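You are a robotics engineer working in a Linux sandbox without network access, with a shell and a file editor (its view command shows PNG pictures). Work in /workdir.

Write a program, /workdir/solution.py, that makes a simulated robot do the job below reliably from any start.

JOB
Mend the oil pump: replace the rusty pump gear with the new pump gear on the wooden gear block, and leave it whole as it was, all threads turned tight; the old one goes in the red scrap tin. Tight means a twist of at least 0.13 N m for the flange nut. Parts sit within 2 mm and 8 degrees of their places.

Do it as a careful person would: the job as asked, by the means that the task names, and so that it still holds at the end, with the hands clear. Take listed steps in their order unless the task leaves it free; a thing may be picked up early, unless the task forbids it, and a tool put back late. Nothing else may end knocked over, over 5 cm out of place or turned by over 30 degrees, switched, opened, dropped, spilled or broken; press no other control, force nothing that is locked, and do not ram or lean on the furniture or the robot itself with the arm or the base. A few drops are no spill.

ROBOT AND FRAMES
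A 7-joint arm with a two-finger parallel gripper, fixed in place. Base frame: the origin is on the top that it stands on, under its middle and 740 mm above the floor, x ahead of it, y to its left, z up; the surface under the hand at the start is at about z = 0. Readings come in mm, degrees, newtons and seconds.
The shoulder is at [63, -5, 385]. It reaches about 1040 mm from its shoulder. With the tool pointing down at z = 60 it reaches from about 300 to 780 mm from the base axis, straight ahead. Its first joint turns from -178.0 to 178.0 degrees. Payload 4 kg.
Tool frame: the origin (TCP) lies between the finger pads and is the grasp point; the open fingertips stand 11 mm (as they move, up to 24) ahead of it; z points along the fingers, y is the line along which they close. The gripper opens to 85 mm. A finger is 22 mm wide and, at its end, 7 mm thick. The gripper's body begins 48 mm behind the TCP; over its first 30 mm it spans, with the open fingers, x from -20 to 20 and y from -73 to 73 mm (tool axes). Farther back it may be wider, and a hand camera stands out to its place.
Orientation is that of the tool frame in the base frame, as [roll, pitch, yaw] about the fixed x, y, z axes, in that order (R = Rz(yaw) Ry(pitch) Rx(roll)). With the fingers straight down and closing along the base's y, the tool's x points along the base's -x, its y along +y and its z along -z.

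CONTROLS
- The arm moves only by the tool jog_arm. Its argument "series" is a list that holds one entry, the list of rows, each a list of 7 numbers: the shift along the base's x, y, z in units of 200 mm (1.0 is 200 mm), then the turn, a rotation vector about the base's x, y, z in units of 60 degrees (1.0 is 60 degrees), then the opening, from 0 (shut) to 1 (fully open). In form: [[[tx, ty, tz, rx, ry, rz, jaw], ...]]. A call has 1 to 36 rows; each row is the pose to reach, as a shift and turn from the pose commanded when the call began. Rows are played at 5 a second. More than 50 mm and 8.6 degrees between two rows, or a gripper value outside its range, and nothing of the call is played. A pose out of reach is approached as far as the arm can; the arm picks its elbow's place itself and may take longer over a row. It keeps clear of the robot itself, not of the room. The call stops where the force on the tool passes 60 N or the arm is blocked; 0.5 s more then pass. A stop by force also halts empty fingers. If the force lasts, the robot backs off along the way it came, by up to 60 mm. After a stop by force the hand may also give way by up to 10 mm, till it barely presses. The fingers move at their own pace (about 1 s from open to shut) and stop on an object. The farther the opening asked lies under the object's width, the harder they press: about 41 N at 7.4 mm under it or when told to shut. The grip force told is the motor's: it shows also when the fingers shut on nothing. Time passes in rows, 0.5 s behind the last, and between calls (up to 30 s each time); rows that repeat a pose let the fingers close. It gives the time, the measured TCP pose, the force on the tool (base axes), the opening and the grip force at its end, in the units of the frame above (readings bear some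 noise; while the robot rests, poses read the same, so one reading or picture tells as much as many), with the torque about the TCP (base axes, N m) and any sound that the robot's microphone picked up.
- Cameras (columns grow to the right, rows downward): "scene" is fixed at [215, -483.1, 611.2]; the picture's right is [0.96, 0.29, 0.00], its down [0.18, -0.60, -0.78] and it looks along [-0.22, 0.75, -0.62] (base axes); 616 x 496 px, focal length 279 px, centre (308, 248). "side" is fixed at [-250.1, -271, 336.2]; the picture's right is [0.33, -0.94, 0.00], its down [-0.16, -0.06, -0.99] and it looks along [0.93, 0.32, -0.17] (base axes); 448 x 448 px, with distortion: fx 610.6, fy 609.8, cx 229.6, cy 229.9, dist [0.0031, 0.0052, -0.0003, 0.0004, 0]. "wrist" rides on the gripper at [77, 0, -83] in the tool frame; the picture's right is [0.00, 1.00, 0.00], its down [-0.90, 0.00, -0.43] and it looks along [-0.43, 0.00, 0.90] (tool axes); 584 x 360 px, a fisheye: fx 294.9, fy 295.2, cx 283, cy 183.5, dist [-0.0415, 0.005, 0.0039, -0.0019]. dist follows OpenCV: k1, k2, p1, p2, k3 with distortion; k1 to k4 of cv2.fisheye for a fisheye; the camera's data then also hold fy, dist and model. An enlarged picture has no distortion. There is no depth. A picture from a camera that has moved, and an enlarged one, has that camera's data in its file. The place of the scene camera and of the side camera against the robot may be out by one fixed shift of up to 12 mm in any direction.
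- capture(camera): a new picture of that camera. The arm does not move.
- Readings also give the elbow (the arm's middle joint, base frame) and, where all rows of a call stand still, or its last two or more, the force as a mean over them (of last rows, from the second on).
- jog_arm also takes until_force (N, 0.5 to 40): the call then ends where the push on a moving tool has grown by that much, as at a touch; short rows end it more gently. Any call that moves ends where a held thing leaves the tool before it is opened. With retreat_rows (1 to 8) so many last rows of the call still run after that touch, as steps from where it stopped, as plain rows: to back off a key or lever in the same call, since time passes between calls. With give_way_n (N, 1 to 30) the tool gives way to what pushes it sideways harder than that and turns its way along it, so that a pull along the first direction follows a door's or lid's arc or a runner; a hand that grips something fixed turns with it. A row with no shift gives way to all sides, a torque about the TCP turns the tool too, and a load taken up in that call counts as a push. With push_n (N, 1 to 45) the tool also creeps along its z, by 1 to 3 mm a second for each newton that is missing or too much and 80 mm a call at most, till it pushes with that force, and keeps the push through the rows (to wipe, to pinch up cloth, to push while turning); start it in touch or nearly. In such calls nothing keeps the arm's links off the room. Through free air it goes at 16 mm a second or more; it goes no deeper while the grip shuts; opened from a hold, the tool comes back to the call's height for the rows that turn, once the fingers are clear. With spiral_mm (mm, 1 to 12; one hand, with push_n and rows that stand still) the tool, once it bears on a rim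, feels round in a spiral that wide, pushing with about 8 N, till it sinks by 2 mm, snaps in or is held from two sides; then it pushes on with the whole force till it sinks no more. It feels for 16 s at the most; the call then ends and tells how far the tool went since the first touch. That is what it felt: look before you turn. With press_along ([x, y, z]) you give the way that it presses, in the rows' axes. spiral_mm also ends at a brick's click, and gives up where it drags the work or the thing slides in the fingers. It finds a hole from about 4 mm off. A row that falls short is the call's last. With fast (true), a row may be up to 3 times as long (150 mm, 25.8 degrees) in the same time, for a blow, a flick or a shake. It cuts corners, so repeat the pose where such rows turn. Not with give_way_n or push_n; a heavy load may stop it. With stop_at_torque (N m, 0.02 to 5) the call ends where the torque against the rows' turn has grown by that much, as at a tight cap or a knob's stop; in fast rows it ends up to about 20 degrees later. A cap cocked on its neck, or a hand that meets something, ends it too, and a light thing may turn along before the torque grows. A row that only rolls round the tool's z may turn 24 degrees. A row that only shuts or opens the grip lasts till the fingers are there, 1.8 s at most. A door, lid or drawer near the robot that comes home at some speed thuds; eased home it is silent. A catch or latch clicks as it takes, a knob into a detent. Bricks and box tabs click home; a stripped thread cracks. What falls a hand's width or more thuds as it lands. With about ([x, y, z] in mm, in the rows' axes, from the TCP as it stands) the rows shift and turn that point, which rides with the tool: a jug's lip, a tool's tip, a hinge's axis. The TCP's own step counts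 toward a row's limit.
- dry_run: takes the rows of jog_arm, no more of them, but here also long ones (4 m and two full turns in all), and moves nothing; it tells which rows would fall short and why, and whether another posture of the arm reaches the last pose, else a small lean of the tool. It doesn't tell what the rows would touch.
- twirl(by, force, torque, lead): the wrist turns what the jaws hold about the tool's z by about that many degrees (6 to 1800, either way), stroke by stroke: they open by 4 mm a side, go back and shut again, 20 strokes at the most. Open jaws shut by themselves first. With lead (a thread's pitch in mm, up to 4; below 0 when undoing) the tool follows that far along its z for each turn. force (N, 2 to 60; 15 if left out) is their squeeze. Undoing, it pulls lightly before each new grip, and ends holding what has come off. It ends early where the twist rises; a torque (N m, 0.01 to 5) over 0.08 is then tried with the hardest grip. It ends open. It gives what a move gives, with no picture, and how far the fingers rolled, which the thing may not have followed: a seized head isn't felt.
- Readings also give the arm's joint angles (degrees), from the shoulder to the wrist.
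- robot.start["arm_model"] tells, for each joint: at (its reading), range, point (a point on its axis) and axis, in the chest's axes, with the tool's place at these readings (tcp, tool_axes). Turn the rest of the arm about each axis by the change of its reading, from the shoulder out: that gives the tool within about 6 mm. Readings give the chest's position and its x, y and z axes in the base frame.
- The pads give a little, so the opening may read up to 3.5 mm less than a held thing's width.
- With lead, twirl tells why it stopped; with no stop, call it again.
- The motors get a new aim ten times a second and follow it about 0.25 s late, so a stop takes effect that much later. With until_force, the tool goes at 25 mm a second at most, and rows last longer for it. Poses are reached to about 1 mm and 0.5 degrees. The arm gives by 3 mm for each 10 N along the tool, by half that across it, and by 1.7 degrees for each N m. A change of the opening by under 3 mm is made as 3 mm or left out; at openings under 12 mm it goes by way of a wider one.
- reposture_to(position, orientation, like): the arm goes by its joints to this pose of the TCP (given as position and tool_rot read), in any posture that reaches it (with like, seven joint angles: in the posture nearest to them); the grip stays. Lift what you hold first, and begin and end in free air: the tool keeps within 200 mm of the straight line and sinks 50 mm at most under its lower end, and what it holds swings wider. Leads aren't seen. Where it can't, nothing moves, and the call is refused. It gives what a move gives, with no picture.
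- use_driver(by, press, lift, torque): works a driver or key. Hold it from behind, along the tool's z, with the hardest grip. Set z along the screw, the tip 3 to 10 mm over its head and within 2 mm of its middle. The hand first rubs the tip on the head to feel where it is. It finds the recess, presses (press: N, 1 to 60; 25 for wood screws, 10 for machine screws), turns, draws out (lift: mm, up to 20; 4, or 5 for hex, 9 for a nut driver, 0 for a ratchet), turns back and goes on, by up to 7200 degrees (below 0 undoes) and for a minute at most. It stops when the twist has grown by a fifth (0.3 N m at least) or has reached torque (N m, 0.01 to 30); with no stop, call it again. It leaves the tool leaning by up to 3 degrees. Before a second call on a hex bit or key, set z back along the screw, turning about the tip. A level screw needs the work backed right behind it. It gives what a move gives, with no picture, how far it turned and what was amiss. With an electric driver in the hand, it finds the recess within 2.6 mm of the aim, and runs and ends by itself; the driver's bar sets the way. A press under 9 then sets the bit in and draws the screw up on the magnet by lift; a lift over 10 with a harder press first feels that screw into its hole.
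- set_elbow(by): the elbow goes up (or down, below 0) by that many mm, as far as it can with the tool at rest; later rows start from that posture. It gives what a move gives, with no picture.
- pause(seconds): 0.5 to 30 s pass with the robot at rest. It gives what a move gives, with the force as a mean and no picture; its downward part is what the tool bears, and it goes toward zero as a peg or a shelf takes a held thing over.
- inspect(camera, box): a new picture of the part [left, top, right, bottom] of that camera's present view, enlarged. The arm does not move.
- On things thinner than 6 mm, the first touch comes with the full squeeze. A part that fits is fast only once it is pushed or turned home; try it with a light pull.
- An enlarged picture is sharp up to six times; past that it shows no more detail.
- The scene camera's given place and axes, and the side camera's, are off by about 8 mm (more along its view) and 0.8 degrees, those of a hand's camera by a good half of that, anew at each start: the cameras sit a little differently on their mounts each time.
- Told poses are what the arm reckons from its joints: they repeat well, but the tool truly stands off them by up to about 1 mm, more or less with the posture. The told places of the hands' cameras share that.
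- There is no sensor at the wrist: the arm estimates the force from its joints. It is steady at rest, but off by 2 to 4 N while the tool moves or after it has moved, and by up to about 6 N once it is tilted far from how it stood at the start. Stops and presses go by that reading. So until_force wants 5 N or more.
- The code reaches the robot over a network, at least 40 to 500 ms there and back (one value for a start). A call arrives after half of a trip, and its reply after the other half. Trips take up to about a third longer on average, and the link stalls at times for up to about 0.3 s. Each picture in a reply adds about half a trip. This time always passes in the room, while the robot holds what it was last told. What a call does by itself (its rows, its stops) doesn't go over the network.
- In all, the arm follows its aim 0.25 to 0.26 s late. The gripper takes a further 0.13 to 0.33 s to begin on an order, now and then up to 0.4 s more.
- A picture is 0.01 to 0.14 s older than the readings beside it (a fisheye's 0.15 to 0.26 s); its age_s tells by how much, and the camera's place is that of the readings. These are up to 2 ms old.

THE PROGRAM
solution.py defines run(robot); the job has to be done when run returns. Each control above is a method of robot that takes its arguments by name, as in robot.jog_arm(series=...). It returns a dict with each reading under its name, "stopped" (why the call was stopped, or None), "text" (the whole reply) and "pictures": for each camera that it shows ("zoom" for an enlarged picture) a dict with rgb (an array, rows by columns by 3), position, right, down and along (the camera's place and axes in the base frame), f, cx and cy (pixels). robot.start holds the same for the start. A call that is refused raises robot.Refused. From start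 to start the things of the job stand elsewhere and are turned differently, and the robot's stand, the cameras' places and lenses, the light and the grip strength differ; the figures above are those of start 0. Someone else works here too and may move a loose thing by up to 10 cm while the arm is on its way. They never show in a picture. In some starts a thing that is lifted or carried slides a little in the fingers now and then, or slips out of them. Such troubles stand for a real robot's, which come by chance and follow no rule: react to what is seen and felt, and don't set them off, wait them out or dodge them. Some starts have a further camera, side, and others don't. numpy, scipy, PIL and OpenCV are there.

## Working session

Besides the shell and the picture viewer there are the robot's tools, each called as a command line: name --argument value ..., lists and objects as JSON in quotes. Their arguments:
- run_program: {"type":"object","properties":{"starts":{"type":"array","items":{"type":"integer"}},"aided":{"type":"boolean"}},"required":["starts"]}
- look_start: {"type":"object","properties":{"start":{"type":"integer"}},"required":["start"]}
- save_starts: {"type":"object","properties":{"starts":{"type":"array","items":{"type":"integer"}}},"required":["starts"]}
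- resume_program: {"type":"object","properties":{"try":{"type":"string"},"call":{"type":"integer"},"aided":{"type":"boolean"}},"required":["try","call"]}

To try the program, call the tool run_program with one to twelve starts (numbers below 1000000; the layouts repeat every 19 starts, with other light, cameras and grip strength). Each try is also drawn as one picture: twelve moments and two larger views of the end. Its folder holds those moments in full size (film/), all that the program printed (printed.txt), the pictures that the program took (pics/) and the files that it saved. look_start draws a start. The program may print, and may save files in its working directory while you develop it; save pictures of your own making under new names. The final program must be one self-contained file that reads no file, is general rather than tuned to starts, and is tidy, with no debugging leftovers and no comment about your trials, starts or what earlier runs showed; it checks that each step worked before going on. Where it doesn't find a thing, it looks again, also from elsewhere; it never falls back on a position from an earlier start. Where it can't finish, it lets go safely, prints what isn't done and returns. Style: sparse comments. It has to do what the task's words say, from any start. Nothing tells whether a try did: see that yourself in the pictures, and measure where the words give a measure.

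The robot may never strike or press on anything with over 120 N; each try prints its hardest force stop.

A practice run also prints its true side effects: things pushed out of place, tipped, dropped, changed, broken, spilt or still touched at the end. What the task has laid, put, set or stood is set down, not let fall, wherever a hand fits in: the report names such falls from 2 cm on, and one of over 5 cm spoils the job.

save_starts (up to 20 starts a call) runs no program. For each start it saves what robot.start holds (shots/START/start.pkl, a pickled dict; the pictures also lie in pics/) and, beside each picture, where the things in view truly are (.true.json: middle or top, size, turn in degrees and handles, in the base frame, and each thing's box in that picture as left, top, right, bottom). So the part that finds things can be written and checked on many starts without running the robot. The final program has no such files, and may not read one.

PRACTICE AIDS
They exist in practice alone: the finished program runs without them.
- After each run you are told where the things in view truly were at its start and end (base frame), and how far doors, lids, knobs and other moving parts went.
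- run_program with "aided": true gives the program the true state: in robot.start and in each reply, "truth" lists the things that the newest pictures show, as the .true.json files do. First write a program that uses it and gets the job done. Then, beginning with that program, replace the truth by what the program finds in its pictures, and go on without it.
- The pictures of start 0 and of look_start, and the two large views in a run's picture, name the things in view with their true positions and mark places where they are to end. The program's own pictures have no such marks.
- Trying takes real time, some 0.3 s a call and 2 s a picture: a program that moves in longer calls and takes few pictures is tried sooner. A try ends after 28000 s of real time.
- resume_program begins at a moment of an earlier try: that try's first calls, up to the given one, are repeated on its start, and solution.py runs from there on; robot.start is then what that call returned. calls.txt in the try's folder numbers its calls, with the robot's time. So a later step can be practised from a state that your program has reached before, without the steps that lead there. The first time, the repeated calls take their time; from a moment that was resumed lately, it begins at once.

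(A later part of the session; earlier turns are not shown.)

```bash
cd /workdir; cat p1_base.py p2_vision.py
```

```text
"""Mend the oil pump: take it apart, swap the rusty gear for the new one, and rebuild it."""
import itertools
from collections import namedtuple
from functools import cached_property

import cv2
import numpy as np
from scipy import ndimage
from scipy.spatial.transform import Rotation

UP = np.array([0.0, 0.0, 1.0])
EYE = np.eye(3)
OPEN = 85.0


class Trouble(Exception):
    """The job cannot go on."""


# ---------------------------------------------------------------- geometry

def wrap(angle, period=360):
    return (angle + period / 2) % period - period / 2


def unit(angle):
    return np.array([np.cos(np.radians(angle)), np.sin(np.radians(angle)), 0.0])


def heading(v):
    return float(np.degrees(np.arctan2(v[1], v[0])))


def flat(p, z=0.0):
    return np.array([p[0], p[1], z], float)


def norm(v):
    return np.linalg.norm(v, axis=-1)


def turn(v):
    return Rotation.from_rotvec(np.asarray(v, float), degrees=True).as_matrix()


def rotvec(R):
    return Rotation.from_matrix(R).as_rotvec(degrees=True)


def spin(angle):
    return turn(angle * UP)


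def lean(axis):
    return float(np.degrees(np.arccos(np.clip(axis[2], -1, 1))))


def down(yaw):
    """Tool axes with the fingers straight down and the camera on the side of yaw."""
    return np.column_stack([unit(yaw), unit(yaw - 90), -UP])


def blurred(image, sigma):
    return cv2.GaussianBlur(np.float32(image), (0, 0), sigma)


def depth(mask):
    """How far inside a mask each cell lies."""
    return ndimage.distance_transform_edt(mask)


def grown(mask, radius):
    return depth(~mask) <= radius


def grid(*axes):
    return np.stack(np.meshgrid(*axes, indexing="ij"), -1).reshape(-1, len(axes)).astype(float)


def box_points(low, high, step):
    return grid(*[np.linspace(a, b, int(np.ceil((b - a) / step)) + 1) for a, b in zip(low, high)])


class Pose(namedtuple("Pose", "p R")):
    def __matmul__(self, other):
        return Pose(self.at(other.p), self.R @ other.R)

    def at(self, points):
        return np.asarray(points, float) @ self.R.T + self.p

    def shifted(self, shift):
        return Pose(self.p + shift, self.R)

    @property
    def inv(self):
        return Pose(-self.R.T @ self.p, self.R.T)

    @property
    def yaw(self):
        return heading(self.R[:, 0])

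    @property
    def axis(self):
        return self.R[:, 2]


# ---------------------------------------------------------------- shapes

def circle(radius, x=0.0, y=0.0, corners=40, start=0.0):
    a = np.radians(start + np.arange(corners) * 360 / corners)
    return np.column_stack([x + radius * np.cos(a), y + radius * np.sin(a)])


def rounded(length, width, radius):
    a = np.radians(np.linspace(0, 90, 7))
    quarter = np.column_stack([length / 2 + radius * (np.cos(a) - 1), width / 2 + radius * (np.sin(a) - 1)])
    return np.vstack([quarter, quarter[::-1] * [-1, 1], -quarter, quarter[::-1] * [1, -1]])


class Shape:
    """A solid made of prisms, with the edges that a camera sees of it."""
    CELL = 0.5

    def __init__(self, half, low, high, spacing):
        self.corner = np.array([-half[0] - 1.0, -half[1] - 1.0, low - 1.0])
        size = np.array([2 * half[0], 2 * half[1], high - low]) + 2
        self.solid = np.zeros(np.ceil(size / self.CELL).astype(int), bool)
        self.spacing = spacing
        self.points, self.tangents = np.zeros((0, 3)), np.zeros((0, 3))
        self.cylinders = []
        self.hull = np.zeros((0, 3))

    def fill(self, outline, z0, z1, solid=True):
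        mask = np.zeros(self.solid.shape[:2], np.uint8)
        cells = (outline - self.corner[:2]) / self.CELL - 0.5
        cv2.fillPoly(mask, [np.round(cells[:, ::-1] * 16).astype(np.int32)], 1, shift=4)
        mask = (cv2.erode if solid else cv2.dilate)(mask, np.ones((3, 3), np.uint8))
        k0, k1 = ((np.array([z0 + 0.4, z1 - 0.4]) - self.corner[2]) / self.CELL).round().astype(int)
        self.solid[mask > 0, max(k0 - 2 * (not solid), 0):k1 + 2 * (not solid)] = solid
        if solid:
            self.hull = np.vstack([self.hull] + [np.c_[outline, np.full(len(outline), z)] for z in (z0, z1)])

    @cached_property
    def skin(self):
        coarse = self.solid[::2, ::2, ::2]
        return (np.argwhere(coarse & ~ndimage.binary_erosion(coarse)) * 2 + 0.5) * self.CELL + self.corner

    def stroke(self, path):
        path = np.asarray(path, float)
        steps = np.diff(path, axis=0)
        ends = np.r_[0, np.cumsum(norm(steps))]
        count = max(1, round(ends[-1] / self.spacing))
        along = (np.arange(count) + 0.5) * ends[-1] / count
        i = np.searchsorted(ends, along) - 1
        tangents = steps[i] / norm(steps[i])[:, None]
        self.points = np.vstack([self.points, path[i] + tangents * (along - ends[i])[:, None]])
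        self.tangents = np.vstack([self.tangents, tangents])

    def ring(self, outline, *heights):
        for z in heights:
            self.stroke([(x, y, z) for x, y in np.vstack([outline, outline[:1]])])

    def cylinder(self, radius, z0, z1, x=0.0):
        self.fill(circle(radius, x), z0, z1)
        self.cylinders.append((x, radius, np.arange(z0 + 1, z1 - 0.5, self.spacing)))

    def edges(self, eye, most):
        """Edge points and their directions that are in sight from eye (own frame)."""
        points, tangents = [self.points], [self.tangents]
        for x, radius, heights in self.cylinders:
            d = eye[:2] - (x, 0)
            if norm(d) > 3 * radius:
                for side in (-1, 1):
                    foot = radius * unit(heading(d) + side * np.degrees(np.arccos(radius / norm(d)))) + (x, 0, 0)
                    points.append(foot + heights[:, None] * UP)
                    tangents.append(np.tile(UP, (len(heights), 1)))
        some = slice(None, None, len(self.points) // (2 * most) + 1)
        points, tangents = np.vstack(points)[some], np.vstack(tangents)[some]
        rays = (eye - points) / norm(eye - points)[:, None]
        probes = points[:, None] + rays[:, None] * (0.8 + np.arange(30) ** 1.22)[:, None]
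        cells = np.clip(((probes - self.corner) / self.CELL).astype(int), 0, np.array(self.solid.shape) - 1)
        seen = ~self.solid[cells[..., 0], cells[..., 1], cells[..., 2]].any(1)
        seen &= np.abs((rays * tangents).sum(1)) < 0.96
        return points[seen], tangents[seen]


# ---------------------------------------------------------------- pictures

def finger_tip(width):
    """How far the fingertips stand ahead of the TCP."""
    return 24.3 - 57.15 * (1 - np.sqrt(1 - (width / 114.3 - 0.103) ** 2))


def finger_boxes(width):
    """Boxes (tool frame) round the pad, the finger and the links on the +y side."""
    y, z = width / 2, finger_tip(width)
    return [((-11, y, z - 38), (11, y + 7, z)),
            ((-8, y + 7, z - 45), (8, y + 15, z - 3)),
            ((-20, y, z - 60), (20, y + 30, z - 36)),
            ((-20, min(y, 12), -85), (20, max(y + 32, 62), z - 55))]


class View:
    """A picture with its camera and its field of edge directions."""

    def __init__(self, picture, mount=None, tool=None, width=None):
        self.rgb = np.asarray(picture["rgb"])
        self.lens = {k: v for k, v in picture.items() if k != "rgb"}
        axes = np.column_stack([picture["right"], picture["down"], picture["along"]])
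        self.told = Pose(np.array(picture["position"], float) if tool is None else tool.p,
                         Rotation.from_matrix(axes).as_matrix())
        self.camera = self.told if mount is None else self.told @ mount
        self.clear = np.ones(self.rgb.shape[:2], np.uint8)
        if tool is not None:
            self.hide_fingers(tool, width)
        self.fields, self.height_at = {}, None

    def hide_fingers(self, tool, width):
        for (low, high), side in itertools.product(finger_boxes(width), (1, -1)):
            pixels = self.project(tool.at(box_points(low, high, 15) * (1, side, 1)))
            cv2.fillConvexPoly(self.clear, cv2.convexHull(np.clip(pixels, -5000, 5000).astype(np.int32)), 0)
        self.clear = cv2.erode(self.clear, np.ones((9, 9), np.uint8))

    def project(self, points):
        return np.stack(lens_pixels(self.lens, *np.moveaxis(self.camera.inv.at(points), -1, 0)), -1)

    def scale(self, point):
        """Pixels per mm at a point."""
        return self.lens["f"] / max(self.camera.inv.at(point)[2], 20.0)

    def sample(self, image, pixels):
        table = np.atleast_2d(pixels).astype(np.float32)
        values = cv2.remap(image, table.reshape(-1, *table.shape[-2:]), None, cv2.INTER_LINEAR)
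        return values.reshape(pixels.shape[:-1] + image.shape[2:])

    def shows(self, pixels):
        h, w = self.clear.shape
        u, v = np.moveaxis(np.clip(pixels, -1, 9999).round().astype(int), -1, 0)
        return (u > 2) & (v > 2) & (u < w - 3) & (v < h - 3) & (self.clear[v.clip(0, h - 1), u.clip(0, w - 1)] > 0)

    def sees(self, points):
        """Which points are in the picture with nothing known before them."""
        seen = self.shows(self.project(points))
        if self.height_at:
            rays = points[:, None] + (self.camera.p - points)[:, None] * np.geomspace(0.015, 0.6, 16)[:, None]
            seen &= (self.height_at(rays) < rays[..., 2] + 1.5).all(1)
        return seen

    def field(self, blur):
        """Edge direction as a double-angle vector whose length saturates at 1."""
        blur = round(blur * 2) / 2
        if blur not in self.fields:
            if "tensor" not in self.fields:
                image = cv2.GaussianBlur(np.log(self.rgb.astype(np.float32) + 25), (0, 0), 1.0)
                gx, gy = (cv2.Sobel(image, cv2.CV_32F, *d, scale=1 / 8) for d in ((1, 0), (0, 1)))
                self.fields["tensor"] = np.dstack([(gx * gx - gy * gy).sum(2), 2 * (gx * gy).sum(2),
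                                                   (gx * gx + gy * gy).sum(2)]) * self.clear[..., None]
            tensor = cv2.GaussianBlur(self.fields["tensor"], (0, 0), max(blur, 0.5))
            power = tensor[..., 2]
            floor = 2 * np.median(power[self.clear > 0]) + 2 * cv2.GaussianBlur(power, (0, 0), 2 * blur + 3) ** 0.5 * 0.012
            self.fields[blur] = tensor[..., :2] / (power + floor + 1e-5)[..., None]
        return self.fields[blur]

    def outline(self, shape, pose, most=1000):
        """Edge points of a shape at a pose: place, pixel and normal in the picture."""
        points, tangents = shape.edges(pose.inv.at(self.camera.p), most)
        points = pose.at(points)
        pixels = self.project(points)
        along = self.project(points + 0.2 * tangents @ pose.R.T) - pixels
        return points, pixels, along[:, ::-1] * (-1, 1) / (norm(along)[:, None] + 1e-9)

    def colours(self):
        """Colours with the cast of the light taken out, as logarithms."""
        if "colours" not in self.fields:
            image = np.log(cv2.GaussianBlur(self.rgb.astype(np.float32), (0, 0), 0.8) + 6)
            tint = image - image.mean(2, keepdims=True)
            lit = (self.clear > 0) & (image.mean(2) > 3.6)
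            self.fields["colours"] = image - np.median(tint[lit] if lit.any() else tint[0], axis=0)
        return self.fields["colours"]

    def vividness(self, points):
        colours = self.sample(self.colours(), self.project(points))
        return np.median(norm(colours - colours.mean(-1, keepdims=True)))

    def tinted(self, points, test):
        """Which points show a colour that passes a test of its red, green and blue logarithms."""
        pixels = self.project(points)
        return test(*np.moveaxis(self.sample(self.colours(), pixels), -1, 0)) & self.shows(pixels)


def green(r, g, b):
    return (g - r > 0.25) & (g > b)


def red(r, g, b):
    return (r - g > 0.55) & (g - b < 0.25)


def lens_pixels(lens, x, y, z):
    if lens.get("model") == "fisheye":
        r = np.hypot(x, y) + 1e-6
        t = np.arctan2(r, z)
        k = t * (1 + sum(float(c) * t ** (2 * i + 2) for i, c in enumerate(lens["dist"]))) / r
    else:
        k = 1 / np.maximum(z, 1e-3)
    return (x * k * float(lens["f"]) + float(lens["cx"] - 0.5),
            y * k * float(lens.get("fy", lens["f"])) + float(lens["cy"] - 0.5))


def doubled(normals):
    return np.column_stack([normals[:, 0] ** 2 - normals[:, 1] ** 2, 2 * normals[:, 0] * normals[:, 1]])


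def leverage(normals):
    """Weights for a field's values along an outline that give little credit to an even grain."""
    weights = doubled(normals) - 0.9 * doubled(normals).mean(0)
    return np.float32(weights / (weights * doubled(normals)).sum(1).mean())


def edge_gaps(view, shape, pose, reach):
    """For each edge point: the gap (mm) to the likeliest edge in the picture, its weight and its gradient."""
    points, pixels, normals = view.outline(shape, pose)
    seen = view.sees(points)
    points, pixels, normals = points[seen], pixels[seen], normals[seen]
    if len(points) < 8:
        return np.zeros((0, 3)), np.zeros((0, 3)), np.zeros(0), np.zeros(0)
    scale = view.scale(pose.p)
    span = max(2.0, reach * scale)
    steps = np.arange(-np.ceil(2 * span) - 1, np.ceil(2 * span) + 2)
    profile = (view.sample(view.field(1), pixels[:, None] + normals[:, None] * steps[:, None])
               * doubled(normals)[:, None]).sum(2)
    left, mid, right = profile[:, :-2], profile[:, 1:-1], profile[:, 2:]
    merit = mid * ((mid >= left) & (mid > right)) * np.exp(-0.5 * (steps[1:-1] / span) ** 2)
    best = np.arange(len(points)), merit.argmax(1)
    bend = np.minimum(left[best] + right[best] - 2 * mid[best], -1e-6)
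    gaps = steps[1:-1][best[1]] + np.clip(0.5 * (left[best] - right[best]) / bend, -0.5, 0.5)
    slopes = np.column_stack([((view.project(points + 0.1 * d) - pixels) * normals).sum(1) for d in EYE]) * 10
    return points, slopes / scale, gaps / scale, np.clip(merit[best], 0, 1) ** 2


def agreement(views, shape, pose):
    """How well the pictures bear out a shape at a pose: about 0 for chance, 1 at best."""
    total, count, wanted = 0.0, 0, 0
    for view in views:
        points, pixels, normals = view.outline(shape, pose)
        seen = view.sees(points)
        if seen.any():
            field = view.field(max(1.0, 0.2 * view.scale(pose.p)))
            total += (view.sample(field, pixels[seen]) * leverage(normals[seen])).sum()
        count, wanted = count + seen.sum(), wanted + len(seen)
    return total / max(count, 0.4 * wanted, 1)


def patch(centre, half, step, axes=EYE[:2]):
    """A square of points round a centre."""
    offsets = np.arange(-round(half / step), round(half / step) + 1) * step
    return (grid(offsets, offsets) @ axes + centre).reshape(len(offsets), -1, 3)


def stack(places, heights):
    return np.concatenate([places + z * UP for z in heights], axis=1)


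def best_of(rated, count=None):
    return sorted(rated, key=lambda item: -item[0])[:count]


def search(views, shape, turns, places, most=140):
    """The likeliest pose of a shape for each turn among a patch of places, with its score; best first."""
    centre, blur = places.mean((0, 1)), 0.6 * norm(np.diff(places[:, 0], axis=0)).min()
    shifts = (places - centre).reshape(-1, 3)
    found = []
    for R in turns:
        pose, total, count = Pose(centre, R), np.zeros(len(shifts)), 1
        for view in views:
            points, _, normals = view.outline(shape, pose, most)
            if len(points):
                local, moved = np.float32(view.camera.inv.at(points)), np.float32(shifts @ view.camera.R)
                pixels = lens_pixels(view.lens, *[moved[:, i, None] + local[:, i] for i in range(3)])
                field = cv2.remap(view.field(max(1.0, blur * view.scale(centre))), *pixels, cv2.INTER_LINEAR)
                total += field.reshape(len(shifts), -1) @ leverage(normals).ravel()
                count += len(points)
        best = total.argmax()
        found.append((total[best] / count, pose.shifted(shifts[best])))
    return best_of(found)


def fit(views, shape, pose, slack, axes=EYE, reach=2.0):
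    """Pull a shape's edges onto the pictures; slack: play in mm and degrees along and about axes."""
    start, stiffness = pose, 1 / np.maximum(np.asarray(slack, float), 1e-3) ** 2
    for span in np.geomspace(reach, 0.35, 9):
        moved = np.r_[(pose.p - start.p) @ axes, rotvec(pose.R @ start.R.T) @ axes]
        normal, push = np.diag(stiffness), -stiffness * moved
        for view in views:
            points, slopes, gaps, weights = edge_gaps(view, shape, pose, span)
            rows = np.hstack([slopes @ axes, np.radians(np.cross(points - pose.p, slopes)) @ axes])
            weighted = rows.T * weights / (0.3 + span * span)
            normal, push = normal + weighted @ rows, push + weighted @ gaps
        step = np.linalg.solve(normal, push)
        pose = Pose(pose.p + axes @ step[:3], turn(axes @ step[3:]) @ pose.R)
    return pose


def calibrate(views, shape, pose, mount):
    """Find an upright shape's place and the hand camera's mount together."""
    nominal = mount
    turns, places = [spin(pose.yaw + a) for a in (-2, 0, 2)], stack(patch(pose.p, 24, 1.5), range(-20, 21, 4))
    seen = np.concatenate([search([view], shape, turns, places)[0][1].p for view in views])
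    rows = np.vstack([np.c_[EYE[:, :2], -view.camera.R] for view in views])
    weights = np.ones(len(seen))
    for _ in range(6):
        solution = np.linalg.lstsq(rows * weights[:, None], seen * weights, rcond=None)[0]
        weights = np.repeat(1 / (2 + norm((seen - rows @ solution).reshape(-1, 3))), 3)
    pose, mount = Pose(flat(solution), pose.R), mount @ Pose(solution[2:], EYE)
    stiffness = 1 / np.array([100, 100, 1e-3, 1e-3, 1e-3, 100, 6, 6, 6, 0.6, 0.6, 0.6]) ** 2
    for span in np.geomspace(3, 0.35, 14):
        error = nominal.inv @ mount
        normal, push = np.diag(stiffness), -stiffness * np.r_[np.zeros(6), error.p, rotvec(error.R)]
        for view in views:
            camera = view.camera = view.told @ mount
            points, slopes, gaps, weights = edge_gaps(view, shape, pose, span)
            rows = np.hstack([slopes, np.radians(np.cross(points - pose.p, slopes)), -slopes @ camera.R,
                              -np.radians(np.cross(points - camera.p, slopes)) @ camera.R])
            weighted = rows.T * weights / (0.3 + span * span)
            normal, push = normal + weighted @ rows, push + weighted @ gaps
        step = np.linalg.solve(normal, push)
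        pose, mount = Pose(pose.p + step[:3], spin(step[5]) @ pose.R), mount @ Pose(step[6:9], turn(step[9:]))
    for view in views:
        view.camera = view.told @ mount
    return pose, mount
```

```bash
cd /workdir; cat p3_parts.py p4_arm.py
```

```text
# ---------------------------------------------------------------- the pump and its parts

STUD_X, GEAR_X = 56.0, 18.0
GEAR_Z, PLATE_Z, COVER_Z, NUT_Z, STUD_TOP = 42.0, 54.5, 57.0, 76.0, 92.0
PITCH = 1.5
LID = rounded(140, 55.8, 16.3)


def base_shape():
    shape = Shape((96, 51), 0, STUD_TOP, 2.5)
    shape.fill(rounded(190, 100, 1), 0, 10)
    shape.ring(rounded(190, 100, 1), 10)
    shape.fill(rounded(140, 50.8, 17), 10, 52)
    shape.ring(rounded(140, 50.8, 17), 10.1)
    for x in (-STUD_X, STUD_X):
        shape.fill(circle(5, x), 52, STUD_TOP)
        shape.ring(circle(3.8, x), STUD_TOP)
    return shape


def add_cover(shape, z):
    shape.fill(LID, z, z + 19)
    shape.ring(LID, z + 19)
    for x in (-GEAR_X, GEAR_X):
        shape.fill(circle(10, x), z + 19, z + 23)
        shape.ring(circle(10, x), z + 23)
        shape.ring(circle(11.4, x), z + 19)
    return shape


def whole_pump_shape():
    shape = add_cover(base_shape(), COVER_Z)
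    shape.fill(LID, 52, COVER_Z)
    for x in (-STUD_X, STUD_X):
        shape.fill(circle(10, x), NUT_Z, NUT_Z + 12)
    return shape


def open_pump_shape():
    shape = base_shape()
    shape.fill(rounded(18, 76, 1), 16, 34)
    for x, y in grid((-83, 83), (-38, 38)):
        shape.fill(circle(7, x, y), 10, 15)
    return shape


def cover_shape():
    shape = add_cover(Shape((71, 29), 0, 23, 2.5), 0)
    shape.ring(LID, 0)
    for side in (-1, 1):
        shape.ring(circle(5.8, side * STUD_X), 0, 19)
        shape.ring(circle(7, side * GEAR_X), 0)
    return shape


def plate_shape():
    shape = Shape((71, 29), -2.5, 2.5, 2.5)
    shape.fill(LID, -2.5, 2.5)
    shape.ring(LID, -2.5, 2.5)
    for x, radius in ((-STUD_X, 5.9), (-GEAR_X, 7.5), (GEAR_X, 7.5), (STUD_X, 5.9)):
        shape.fill(circle(radius, x), -2.5, 2.5, solid=False)
        shape.ring(circle(radius, x), -2.5, 2.5)
    return shape


def nut_shape():
    shape, hexagon = Shape((11, 11), 0, 12, 1.0), circle(9.55, corners=6)
    shape.fill(circle(10.4), 0, 2)
    shape.ring(circle(10.4), 0)
    shape.fill(hexagon, 2, 12)
    shape.ring(hexagon, 12)
    for x, y in hexagon:
        shape.stroke([(x, y, 3), (x, y, 12)])
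    shape.fill(circle(5), 0, 12, solid=False)
    shape.ring(circle(5), 0, 12)
    return shape


def gear_teeth():
    flank = np.array([(12.3, 1.2, 0), (16.5, 1.2, 0), (20.9, 0.2, 0)])
    tooth = np.vstack([flank * (1, -1, 1), flank[::-1], 12.3 * unit(18)])
    return np.vstack([tooth @ spin(a).T for a in range(0, 360, 36)])[:, :2]


def gear_face_shape():
    """The upper end of a gear: all that shows of it in its pocket."""
    shape = Shape((21, 21), -28, 28, 1.5)
    shape.fill(gear_teeth(), -10, 10)
    shape.ring(gear_teeth(), 10)
    shape.cylinder(6.5, 10, 28)
    shape.ring(circle(5.5), 28)
    return shape


def gear_shape():
    shape = gear_face_shape()
    shape.ring(gear_teeth(), -10)
    for a in range(0, 360, 36):
        shape.stroke([20.9 * unit(a) + z * UP for z in (-10, 10)])
    shape.cylinder(6.5, -28, -10)
    shape.ring(circle(5.5), -28)
    shape.ring(circle(6.5), -10, 10)
    return shape


def tin_shape():
    shape = Shape((61, 51), 0, 35, 3.0)
    shape.fill(rounded(121, 101, 10), 0, 35)
    shape.fill(rounded(112, 92, 7), 5, 35, solid=False)
    shape.ring(rounded(120, 100, 10), 34)
    shape.ring(rounded(114, 94, 7), 35)
    return shape


def grounded(shape, R):
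    """The pose in which a shape so turned touches the table."""
    return Pose(-(shape.hull @ R[2]).min() * UP, R)


def tipped(tilts, yaws, rolls=(0,)):
    return [spin(yaw) @ turn((0, tilt, 0)) @ spin(roll) for tilt in tilts for yaw in yaws for roll in rolls]


def attitudes(step, most, rolls):
    """Rotations that lean an axis every way, by up to most degrees, and roll about it."""
    return [turn(tilt * unit(way)) @ spin(roll) for tilt in range(0, most + 1, step) for roll in rolls
            for way in np.linspace(0, 360, max(1, round(360 * unit(tilt)[1] / step)), endpoint=False)]


# tool: the tool's pose in the part's frame; true: the grip holds the part as it is to be fitted
Grip = namedtuple("Grip", "tool width true cost")


class Part:
    """A loose part. Its pose is sure once it has been seen there and not let go or lost since.

    plain: the agreement at which it counts as seen; room: discs of bare table that it needs;
    rests, odd_rests, perches: how it may be turned on the flat, against other things and over its seat;
    stages: the leans from which it does not fall back; anchors: where a makeshift grip may take it.
    """

    def __init__(self, name, shape, pose, seat, grey=True):
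        self.name, self.shape, self.pose, self.seat, self.grey = name, shape, pose, seat, grey
        self.sure = pose is not None
        self.misses = []
        self.size, self.middle = norm(shape.hull).max(), shape.skin[:, 2].mean()
        self.step = np.clip(self.size / 16, 1.3, 3.5)

    def top(self, pose):
        return pose.at(self.shape.hull)[:, 2].max()

    def flipped(self, pose):
        return pose @ Pose(2 * self.middle * UP, turn((180, 0, 0)))

    def facing_up(self, pose):
        """The same pose, told with the upper end up, or else towards the arm, if both ends are alike."""
        return self.flipped(pose) if self.ends_alike and pose.axis @ (UP - 0.25 * unit(heading(pose.p))) < 0 else pose

    def true_grip(self, x, tips, yaw):
        return Grip(Pose(np.array([x, 0, tips + finger_tip(self.width)]), down(yaw)), self.width, True, abs(x))

    def makeshift_grips(self, pose):
        """Grips on a part that lies badly or in a tight spot."""
        for yaw, pitch, bank in itertools.product(self.grip_yaws(pose), range(-45, 46, 15), self.banks):
            R = pose.R.T @ spin(yaw) @ turn((bank, pitch, 0)) @ down(0)
            points = self.shape.skin[::len(self.shape.skin) // 4000 + 1] @ R
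            for anchor, side, bite in itertools.product(self.anchors, (0, -6, 6), self.bites):
                tips = np.asarray(anchor) @ R + (side, 0, bite)
                span = pinch(points - tips)
                if span is not None:
                    width = span[1] - span[0]
                    tool = Pose(R @ (tips + (0, np.mean(span), -finger_tip(width))), R)
                    cost = 2 * lean(-R[:, 2]) + norm(anchor[:2]) + abs(side) + abs(bank) - 2 * bite + width / 2
                    yield Grip(tool, width, False, cost)


def pinch(points):
    """Where pads would stop on points (in tool axes, from the fingertips); None if they would not hold."""
    x, _, z = points.T
    between = points[(np.abs(x) < 12.5) & (z < 1.5)]
    if len(between) < 20 or z[np.abs(x) < 22].min() < -34:
        return None
    span = between[:, 1].min(), between[:, 1].max()
    padded = between[(np.abs(between[:, 0]) < 9.5) & (between[:, 2] < -1.5)]
    contacts = [padded[np.abs(padded[:, 1] - y) < 0.9, ::2] for y in span]
    if min(map(len, contacts)) and norm(contacts[0].mean(0) - contacts[1].mean(0)) < 0.3 * np.ptp(span) < 21:
        return span
    return None


class Lid(Part):
    """The cover or the wear plate, gripped across its width."""
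    width, plain, room, stages, facet = 56, 0.48, ((-45, 42), (0, 58), (45, 42)), (0, 15, 57, 90), 90
    rests = tipped([0], range(0, 180, 5))
    odd_rests = attitudes(15, 60, range(0, 180, 7)) + tipped((75, 90), range(0, 360, 6), (0, 90))
    perches, banks, bites = attitudes(5, 15, [0]), (0, -15, 15, -30, 30), (3, 6, 9, 13, 18)

    def __init__(self, name, shape, seat, tips, ends_alike, grey):
        super().__init__(name, shape, seat, seat, grey)
        self.tips, self.ends_alike = tips, ends_alike
        self.anchors = [(x, y, self.middle) for x in (0, 18, -18, 36, -36, 48, -48) for y in (0, 18, -18)]

    def grips(self, pose):
        return [self.true_grip(x, self.tips, yaw) for x in (0, 10, -10, 20, -20, 30, -30) for yaw in (0, 180)]

    def grip_yaws(self, pose):
        yaw = pose.yaw if abs(pose.R[2, 0]) < 0.7 else heading(pose.R[:, 1]) + 90
        return yaw, yaw + 180


class Round(Part):
    banks, bites, facet = (0,), (1, 3, 5, 7), 1

    def grip_yaws(self, pose):
        return np.arange(0, 360, 30) + (heading(pose.axis) if 10 < lean(pose.axis) < 170 else pose.yaw)


class Gear(Round):
    """Gripped by the upper end of its shaft."""
    width, plain, room, stages, ends_alike = 13, 0.35, ((0, 50),), (0, 53, 90), True
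    rests = tipped([0], range(0, 36, 6)) + tipped([53], range(0, 360, 10), [18]) + tipped([90], range(0, 180, 10), [18])
    odd_rests, perches = attitudes(13, 91, (0, 12, 24)), attitudes(9, 27, (0, 9, 18, 27))
    anchors = [(0, 0, z) for z in (23, 0, -23)] + [15 * unit(a) for a in range(0, 360, 60)]

    def grips(self, pose):
        return [self.true_grip(0, 13, yaw) for yaw in range(0, 360, 18)]


class Nut(Round):
    """Gripped by its hexagon, above the flange."""
    width, plain, room, stages, ends_alike = 17, 0.45, ((0, 38),), (0, 15, 30, 101, 120), False
    rests = tipped((0, 180), range(0, 60, 10)) + tipped([98], range(0, 360, 12), (0, 30))
    odd_rests, perches = attitudes(20, 180, (0, 20, 40)), attitudes(10, 20, (0, 15, 30, 45))
    anchors = [(0, 0, 6)]

    def grips(self, pose):
        return [self.true_grip(0, 4, yaw) for yaw in range(30, 360, 60)]
# ---------------------------------------------------------------- arm and hand camera

class Slipped(Exception):
    """The held part has left the fingers."""


class Blocked(Trouble):
    """The arm met something where it expected free air."""


def tilt_and_yaw(R):
    axis = np.cross(-UP, R[:, 2])
    tilt = axis / max(norm(axis), 1e-9) * lean(-R[:, 2])
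    return tilt, heading((turn(-tilt) @ R)[:, 0])


def apart(a, b):
    return norm(a.p - b.p) + 0.5 * norm(rotvec(a.R @ b.R.T))


def between(start, goal, step=38.0):
    shift, rotation = goal.p - start.p, rotvec(goal.R @ start.R.T)
    count = int(np.ceil(max(1, norm(shift) / step, norm(rotation) / 8)))
    return [Pose(start.p + shift * t, turn(rotation * t) @ start.R) for t in np.arange(1, count + 1) / count]


class Arm:
    """Turns absolute poses into the robot's rows, which count from the commanded pose (aim)."""

    def __init__(self, robot):
        self.robot = robot
        self.hub = flat(robot.start["arm_model"]["point"][0])
        self.held_width = None
        self.read(robot.start, reset=True)
        self.jaw = OPEN

    def read(self, reply, reset=False):
        self.reply, self.width = reply, reply["width"]
        self.pose = Pose(np.array(reply["position"], float),
                         Rotation.from_euler("xyz", reply["tool_rot"], degrees=True).as_matrix())
        if reset:
            self.aim = self.pose
        if self.held_width and ("left the tool" in (reply["stopped"] or "") or self.width < 0.6 * self.held_width):
            self.held_width = None
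            raise Slipped
        return reply

    def rows(self, poses, jaws):
        return [[[float(v) for v in (*(pose.p - self.aim.p) / 200, *rotvec(pose.R @ self.aim.R.T) / 60, jaw / OPEN)]
                 for pose, jaw in zip(poses, jaws)]]

    def play(self, poses, jaw=None, **guards):
        """Run through poses; False if the call was stopped on the way."""
        jaws = np.broadcast_to(self.jaw if jaw is None else jaw, len(poses))
        for i in range(0, len(poses), 36):
            reply = self.robot.jog_arm(series=self.rows(poses[i:i + 36], jaws[i:i + 36]), **guards)
            self.aim, self.jaw = poses[i:i + 36][-1], jaws[i:i + 36][-1]
            if self.read(reply, reset=bool(reply["stopped"]))["stopped"]:
                return False
        return True

    def fly(self, poses, jaw=None):
        """Run through poses in free air, and keep the aim in step with the readings."""
        jaws = np.broadcast_to(self.jaw if jaw is None else jaw, len(poses))
        way = [self.aim] + poses
        if not self.play(poses + poses[-1:], np.r_[jaws, jaws[-1]]):
            back = way[:max(1, np.argmin([apart(pose, self.pose) for pose in way]))][::-1]
            self.play(between(self.aim, back[0]) + back)
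            raise Blocked("the arm was stopped on its way")
        share = 1.0 if norm(self.pose.p - self.aim.p) > 3 else 0.3
        self.aim = Pose(self.aim.p + share * (self.pose.p - self.aim.p),
                        turn(share * rotvec(self.pose.R @ self.aim.R.T)) @ self.aim.R)

    def feel(self, goal, force=7):
        """Go straight to goal; False if something was touched first."""
        return self.play(between(self.aim, goal, 15), until_force=force)

    def spiral(self):
        """Feel round for the hole under what the tool bears on."""
        self.read(self.robot.jog_arm(series=self.rows([self.aim] * 2, [self.jaw] * 2), push_n=8, spiral_mm=3), reset=True)

    def grip(self, width):
        self.held_width = None
        self.play([self.aim], width)

    def bearing(self, point):
        return heading(point - self.hub)

    def radius(self, point):
        return norm(point[..., :2] - self.hub[:2])

    def within_reach(self, point):
        far = np.interp(point[2], (140, 220, 330), (725, 700, 650))
        return self.hub + np.clip(self.radius(point), 285, far) * unit(self.bearing(point)) + point[2] * UP

    def roll(self, pose):
        """About where the last joint stands at a pose."""
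        return wrap(tilt_and_yaw(pose.R)[1] - self.bearing(pose.p))

    def reaches(self, *poses):
        return "would fall short" not in self.robot.dry_run(series=self.rows(poses, [self.jaw] * len(poses)))

    def arc(self, start, goal):
        """Poses round the arm's foot that never wind the wrist past its stop."""
        joint = self.reply["joint angles"][6]
        ends = np.array([[self.bearing(pose.p), self.radius(pose.p), pose.p[2], self.roll(pose), *tilt_and_yaw(pose.R)[0]]
                         for pose in (start, goal)])
        ends[0, 3] = joint + wrap(ends[0, 3] - joint)
        span = ends[1] - ends[0]
        length = norm([np.radians(span[0]) * ends[:, 1].max(), span[1], span[2]])
        count = int(np.ceil(max(1, length / 38, (abs(span[0] + span[3]) + norm(span[4:])) / 8)))
        return [Pose(self.hub + radius * unit(bearing) + z * UP, turn(tilt) @ down(bearing + roll))
                for bearing, radius, z, roll, *tilt in np.linspace(*ends, count + 1)[1:]]

    def travel(self, goal, level, jaw=None, rise=38):
        """Up to level, across, and down to goal."""
        start, end = (Pose(flat(pose.p, max(level, pose.p[2])), pose.R) for pose in (self.aim, goal))
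        if level > 200:
            start = Pose(self.within_reach(start.p), start.R)
        lift = between(self.aim, start, rise) if start.p[2] > self.aim.p[2] + 0.5 else []
        path = self.arc(start, end) + (between(end, goal) if end.p[2] > goal.p[2] else [])
        self.fly(lift + path, [self.jaw] * len(lift) + [self.jaw if jaw is None else jaw] * len(path))


class Eye:
    """The hand camera, hung on the tool pose that the arm tells."""

    def __init__(self, arm):
        self.arm = arm
        self.wide = View(arm.robot.start["pictures"]["wrist"])
        self.seat = arm.pose.inv @ self.wide.camera
        self.mount = Pose(self.wide.camera.R.T @ (self.wide.camera.p - arm.pose.p), EYE)

    def view(self, reply, name):
        return View(reply["pictures"][name], self.mount, self.arm.pose, self.arm.width)

    def capture(self):
        return self.view(self.arm.robot.capture(camera="wrist"), "wrist")

    def zoom(self, centre, half):
        size = np.array(self.wide.rgb.shape[1::-1])
        low = np.clip(centre - half, 0, np.maximum(size - 2 * half, 0))
        box = [int(v) for v in (*low, *np.minimum(low + 2 * half, size))]
        return self.view(self.arm.robot.inspect(camera="wrist", box=box), "zoom")

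    def look(self, point, radius):
        """An enlarged view of a ball of that radius."""
        self.wide.camera = Pose(self.arm.pose.p, self.arm.pose.R @ self.seat.R) @ self.mount
        half = self.wide.lens["f"] * np.arctan(radius / norm(point - self.wide.camera.p))
        return self.zoom(self.wide.project(point), max(half, 49))

    def tiles(self):
        size = np.array(self.wide.rgb.shape[1::-1])
        return [self.zoom(size / 2 + shift, 100) for shift in grid((-92, 92), (-80, 80))]
```

```bash
cd /workdir; cat p5_table.py p6_bench.py
```

```text
# ---------------------------------------------------------------- the table

class Survey:
    """Maps of the table, a cell a millimetre, from sets of pictures taken at several places."""

    def __init__(self, looks, centre, half):
        self.looks, self.corner = looks, flat(centre) - (half, half, 0)
        self.cells = patch(flat(centre), half, 1)
        textures, tints, seen = map(np.array, zip(*map(self.mosaic, looks)))
        match = np.zeros(self.cells.shape[:2])
        for a, b in itertools.combinations(textures, 2):
            match = np.maximum(match, blurred(a * b, 6) / np.sqrt(blurred(a * a, 6) * blurred(b * b, 6) + 1e-10))
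        # Only what lies in the table's plane looks alike from every place.
        tints = tints - np.median(tints[seen & (match > 0.8)], axis=0)
        coloured = norm(tints) > 0.14
        self.seen = seen.sum(0) > 1
        self.bare = (match > 0.65) & self.seen & ~(coloured & seen).any(0)
        specks = ndimage.label(~self.bare)[0]
        self.floor = self.bare | (np.bincount(specks.ravel())[specks] < 900)
        self.coloured = ndimage.binary_opening((coloured | ~seen).all(0) & seen.any(0), iterations=2)
        self.red = (red(*np.moveaxis(tints, -1, 0)) | ~seen).all(0) & seen.any(0)

    def mosaic(self, views):
        layers, sharpest = np.zeros((*self.cells.shape[:2], 4), np.float32), np.zeros(self.cells.shape[:2])
        for view in views:
            pixels, scale = view.project(self.cells), view.lens["f"] / view.camera.p[2]
            image = np.log(blurred(view.rgb, scale) + 6)
            grey = image.mean(2)
            layer = np.dstack([grey - blurred(grey, 4 * scale), image - grey[..., None]])
            sharpness = ndimage.minimum_filter(view.shows(pixels), 13) * scale
            layers[sharpness > sharpest] = view.sample(layer, pixels)[sharpness > sharpest]
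            sharpest = np.maximum(sharpness, sharpest)
        return layers[..., 0], layers[..., 1:], sharpest > 0

    def index(self, points):
        cells = np.clip(np.round(points - self.corner).astype(int), 0, len(self.cells) - 1)
        return cells[..., 0], cells[..., 1]

    def relief(self, *placed):
        """The heights of shapes at their poses."""
        heights = np.zeros(self.cells.shape[:2], np.float32)
        for shape, pose in placed:
            points = pose.at(shape.skin)
            np.maximum.at(heights, self.index(points), points[:, 2] + 0.7)
        return ndimage.grey_closing(heights, 3)

    def blobs(self, mask, size, count):
        """The middles of the patches of a mask that are most nearly of that size."""
        merit = blurred(mask, 0.5 * size) - blurred(mask, 1.3 * size)
        peaks = (merit == ndimage.maximum_filter(merit, 31)) & (merit > 0.06)
        return self.cells[peaks][np.argsort(-merit[peaks])[:count]]

    def views_of(self, point, size):
        """From each set, the picture that shows most of a ball."""
        ball = point + box_points((-size, -size, 0), (size, size, 0), size / 2)
        shares = [[(view.shows(view.project(ball)).mean(), view) for view in views] for views in self.looks]
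        best = [max(share, key=lambda item: item[0]) for share in shares]
        return [view for share, view in best if share > 0.4]


def hand_points(width):
    """Points of the fingers, the gripper's body, the wrist and the camera (tool frame)."""
    finger = np.vstack([box_points(low, high, 3 if i < 2 else 6) for i, (low, high) in enumerate(finger_boxes(width))])
    return np.vstack([finger, finger * (1, -1, 1), box_points((-22, -73, -78), (22, 73, -48), 8),
                      box_points((-45, -60, -350), (45, 60, -80), 15), box_points((50, -30, -120), (102, 30, -72), 8)])
# ---------------------------------------------------------------- finding things

HIGH, MIDDLE, LOW = 330.0, 220.0, 130.0
Thing = namedtuple("Thing", "shape pose")


class Bench:
    """What is known of the pump, the parts and the table, and the looks that find it out."""

    def __init__(self, robot):
        self.arm = Arm(robot)
        self.eye = Eye(self.arm)
        self.whole, self.body = whole_pump_shape(), open_pump_shape()
        self.tin = Thing(tin_shape(), None)
        self.parts = []
        self.table = self.headroom = None

    def hover(self, point, z, roll=0.0):
        """Bring the open, empty hand over a point, or as near as it reaches."""
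        if self.headroom is not None:
            z = max(z, self.headroom[self.table.index(self.arm.within_reach(flat(point, z)))])
        place = self.arm.within_reach(flat(point, z))
        self.arm.travel(Pose(place, down(self.arm.bearing(place) + roll)), z, OPEN)

    def rolls(self, *angles):
        return sorted(angles, reverse=self.arm.roll(self.arm.aim) > 0)

    def tiles(self, point, z):
        looks = []
        for roll in self.rolls(-60, 0, 60):
            self.hover(point, z, roll)
            looks.append(self.eye.tiles())
        return looks

    def pump_guesses(self, view):
        """Where a picture shows something like the pump on its green base, with a rating."""
        cells = patch(10 * UP, 800, 10)
        cells = cells[view.tinted(cells, green) & (np.abs(self.arm.radius(cells) - 500) < 330)]
        turns = tipped([0], range(0, 180, 6))
        rim = np.c_[circle(1) * (86, 44), np.full(40, 10)]
        found = [search([view], self.whole, turns, patch(flat(centre), 84, 4), most=80)[0]
                 for centre in np.unique(np.round(cells[:, :2] / 120), axis=0) * 120]
        return [(score + 0.5 * view.tinted(pose.at(rim), green).mean(), pose) for score, pose in found]

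    def find_pump(self):
        arm = self.arm
        guesses = self.pump_guesses(View(arm.robot.start["pictures"]["scene"])) + self.pump_guesses(self.eye.capture())
        lookouts = [arm.hub + 480 * unit(arm.bearing(arm.pose.p) + swing) for swing in (0, -35, 35)]
        for _ in range(12):
            score, guess = max(guesses, key=lambda item: item[0], default=(0, None))
            if score > 0.45:
                guesses = [item for item in guesses if norm(item[1].p - guess.p) > 60]
                self.hover(guess.p, HIGH)
                view = self.eye.look(guess.p + 40 * UP, 170)
                pose = search([view], self.whole, tipped([0], range(0, 180, 4)), patch(guess.p, 70, 2.5))[0][1]
                pose = fit([view], self.whole, pose, (10, 10, 10, 1, 1, 5), reach=3)
                if agreement([view], self.whole, pose) > 0.45:
                    return Pose(flat(pose.p), spin(pose.yaw))
            elif lookouts:
                self.hover(lookouts.pop(0), HIGH)
                guesses += self.pump_guesses(self.eye.capture())
        raise Trouble("the pump was not found")

    def take_bearings(self):
        """Measure the pump and the camera's mount, and map the table."""
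        pump = self.find_pump()
        looks = self.tiles(pump.p, HIGH)
        views = [self.eye.look(pump.p + 40 * UP, 125)]
        for (x, z), roll in zip(((0, 180), (45, 135), (0, 150), (-45, 135), (0, 180)), self.rolls(-100, -50, 0, 50, 100)):
            self.hover(pump.at((x, 0, 0)), z, roll)
            views.append(self.eye.look(pump.p + 55 * UP, 115))
        self.pump, self.eye.mount = calibrate(views, self.whole, pump, self.eye.mount)
        if agreement(views, self.whole, self.pump) < 0.5:
            raise Trouble("the pump could not be measured")
        for view in itertools.chain(*looks):
            view.camera = view.told @ self.eye.mount
        self.map_table(looks)

    def map_table(self, looks):
        """Map the table round the pump, and farther along it while there is little room for parts."""
        arm, visited = self.arm, [self.pump.p]
        while True:
            self.table = table = Survey(looks, self.pump.p, 440)
            free = depth(table.floor) * (np.abs(arm.radius(table.cells) - 480) < 185)
            if (free > 65).sum() > 30000 or len(visited) > 2 or not (free > 30).any():
                break
            cells = table.cells[free > 30]
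            merit = np.minimum(np.min([norm(cells - place) for place in visited], 0), 260) + free[free > 30]
            visited.append(cells[merit.argmax()])
            looks = looks + self.tiles(visited[-1], HIGH)
        self.fixed = table.relief((self.body, self.pump))
        self.find_tin(*table.blobs(table.red, 60, 2))
        known = ndimage.maximum_filter(ndimage.binary_fill_holes(self.fixed + table.relief(self.tin) > 0), 25)
        clutter = ndimage.binary_fill_holes(table.coloured & ~known)
        # Wide stretches that are neither table nor low things may rise steeply, as the leaflet does.
        beyond = grown(~grown(depth(table.floor | known | clutter) > 14, 14 + 35), 35)
        self.clutter, self.inland = clutter & ~beyond, depth(~beyond)
        self.walls = np.float32(np.minimum(2 * depth(beyond), 270) * (arm.radius(table.cells) > 300))
        self.headroom = ndimage.maximum_filter(self.walls, 201) - 45

    def surveys(self, near):
        yield Survey(self.tiles(near, MIDDLE), near, 230)
        yield Survey(self.tiles(self.pump.p, HIGH), self.pump.p, 360)
        for side in (1, -1):
            centre = self.arm.hub + 480 * unit(self.arm.bearing(self.pump.p) + 25 * side)
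            yield Survey(self.tiles(centre, HIGH), centre, 320)

    def see_tin(self, guess):
        """Measure the tin near a guess; False if it is not there."""
        view, shape = self.eye.look(guess + 20 * UP, 150), self.tin.shape
        _, pose = search([view], shape, tipped([0], range(0, 180, 4)), patch(guess, 45, 2))[0]
        floor = pose.at(box_points((-50, -40, 10), (50, 40, 10), 10))
        if view.tinted(floor, red).sum() < max(0.7 * view.shows(view.project(floor)).sum(), 20):
            return False
        self.tin = Thing(shape, pose)
        return True

    def find_tin(self, *guesses):
        blobs = (guess for survey in self.surveys(self.pump.p) for guess in survey.blobs(survey.red, 60, 2))
        for guess in itertools.chain(guesses, blobs):
            self.hover(guess, MIDDLE)
            if self.see_tin(guess):
                return
        raise Trouble("the scrap tin was not found")

    def others(self, part):
        return [other for other in self.parts if other is not part and other.pose is not None]

    def heights(self, part, clutter=40):
        """The heights of all that may be in the way of a part."""
        things = self.table.relief(self.tin, *[(other.shape, other.pose) for other in self.others(part)])
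        return np.maximum.reduce([self.fixed, self.walls, things, np.float32(clutter) * self.clutter])

    def screen(self, part, views):
        """Tell the views what may stand before a part; returns those heights."""
        heights = self.heights(part, clutter=20)
        for view in views:
            view.height_at = lambda points: heights[self.table.index(points)]
        return heights

    def rate(self, part, views, pose):
        """How likely the pictures show this part, and no other, at a pose."""
        taken = any(other.shape is part.shape and norm(other.pose.p - pose.p) < 12 for other in self.others(part))
        mirage = sum(norm(miss - pose.p) < 8 for miss in part.misses) > 1
        off_colour = all((view.vividness(pose.at(part.shape.skin[::20])) < 0.25) != part.grey for view in views)
        return (0.0 if taken or mirage or off_colour else agreement(views, part.shape, pose)), pose

    def matches(self, part, views, places, turns, heights):
        """Poses at which pictures may show a part that rests on what lies at those places, best first."""
        cells, found = np.ravel_multi_index(self.table.index(places), heights.shape), []
        for R in turns:
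            probes = part.shape.skin[::len(part.shape.skin) // 300] @ R.T
            under = heights.take(cells[..., None] + probes[:, :2].round().astype(int) @ (len(heights), 1), mode="clip")
            places[..., 2] = (under - np.float32(probes[:, 2])).max(2)
            found += search(views, part.shape, [R], places, most=70)
        return [pose for _, pose in best_of(found)]

    def strange_spots(self, part, survey):
        """Where a survey shows something unknown on the bare table or on the wooden things."""
        cells = self.table.index(survey.cells)
        known = ndimage.maximum_filter(self.heights(part), 17)[cells] > 0
        on_wood = ndimage.minimum_filter(self.clutter & self.table.coloured, 9)[cells] & ~survey.coloured
        strange = survey.seen & ((~survey.bare & ~known) | on_wood) & (np.abs(self.arm.radius(survey.cells) - 480) < 300)
        spots = survey.blobs(strange, min(part.size, 45), 9)
        busy = blurred(~survey.bare & ~known, 2 * part.size + 15)[survey.index(spots)]
        return [(spot, np.clip(part.size, 22, 36)) for spot in spots[np.argsort(busy > 0.4, kind="stable")[:5]]]

    def nooks(self, survey, near):
        """Where a part that was dropped near a point would not stand out: on and between other things."""
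        spots = patch(flat(near), 140, 70).reshape(-1, 3)
        busy = ndimage.uniform_filter(np.float32(~survey.bare), 71)[survey.index(spots)] > 0.1
        return [(spot, 36) for spot in spots[busy & (norm(spots - flat(near)) < 165) & (self.walls[self.table.index(spots)] < 70)]]

    def guesses(self, part, survey, spots, turns):
        """The likeliest pose of a part at each spot of a survey, with its score, best first."""
        heights, found = self.screen(part, itertools.chain(*survey.looks)), []
        for centre, half in spots:
            views = survey.views_of(centre, part.size + 15)
            if views:
                poses = self.matches(part, views, patch(centre, half, part.step), turns, heights)[:3]
                found += best_of([self.rate(part, views, fit(views, part.shape, pose, (4, 4, 4, 6, 6, 6), reach=2.5))
                                  for pose in poses], 1)
        return best_of(found)

    def near_poses(self, part, views, guess):
        """Ever wider sets of poses round a guess."""
        heights, around = self.screen(part, views), patch(guess.p, 20, part.step)
        yield [guess]
        poses = self.matches(part, views, around, part.rests, heights)[:4]
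        if norm(flat(guess.p - part.seat.p)) < 40:
            places = stack(patch(part.seat.p, 6, 1.5), np.arange(0, part.size + 10, 3)[:16])
            poses += [pose for _, pose in search(views, part.shape, [R @ part.seat.R for R in part.perches], places)[:4]]
        yield poses
        yield self.matches(part, views, around, part.rests, self.fixed)[:3]
        yield self.matches(part, views, around, part.odd_rests, heights)[:8]

    def examine(self, part, guess):
        """Look for a part close to a guess, from two sides that the pump does not hide."""
        views, found = [], []
        aside = flat(guess.p - self.pump.at((np.clip(self.pump.inv.at(guess.p)[0], -50, 50), 0, 0)))
        aside *= np.interp(norm(aside), (20, 30, 60, 110), (0, 1.6, 0.8, 0)) * (guess.p[2] < 45)
        for roll in self.rolls(-55, 55):
            self.hover(guess.p + aside, max(LOW, part.top(guess) + 45), roll)
            views.append(self.eye.look(guess.p, part.size + 28))
        for poses in self.near_poses(part, views, guess):
            poses = [fit(views, part.shape, pose, (5, 5, 5, 8, 8, 8), reach=part.step + 0.5) for pose in poses]
            poses += [part.flipped(pose) for pose in poses if not part.ends_alike]
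            found += [self.rate(part, views, fit(views, part.shape, pose, (3, 3, 3, 5, 5, 5))) for pose in poses]
            score, pose = best_of(found)[0]
            if score > 1.3 * part.plain:
                break
        if score < part.plain:
            return False
        pose = part.facing_up(pose)
        if isinstance(part, Lid) and abs(wrap(pose.yaw - part.pose.yaw)) > 90:
            pose = Pose(pose.p, pose.R @ spin(180))
        part.pose, part.sure = pose, True
        return True

    def hunt(self, part, near):
        """Find a part whose place is not sure; near is where it was last known to be."""
        if norm(flat(near - self.tin.pose.p)) < 150:
            self.find_tin(self.tin.pose.p)
        if self.examine(part, part.pose):
            return
        if 15 < norm(flat(part.pose.p - part.seat.p)) < 80 and self.examine(part, part.seat.shifted(15 * UP)):
            return
        for survey in self.surveys(near):
            spots, tried = (self.strange_spots(part, survey), self.nooks(survey, near)), []
            for turns, some in itertools.product((part.rests, part.odd_rests), spots):
                for score, guess in self.guesses(part, survey, some, turns)[:3]:
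                    if score > 0.7 * part.plain and all(norm(guess.p - place) > 10 for place in tried):
                        if self.examine(part, guess):
                            return
                        tried.append(guess.p)
        if not part.misses:
            raise Trouble(f"the {part.name} was not found")
        part.misses = []
        self.hunt(part, near)
```

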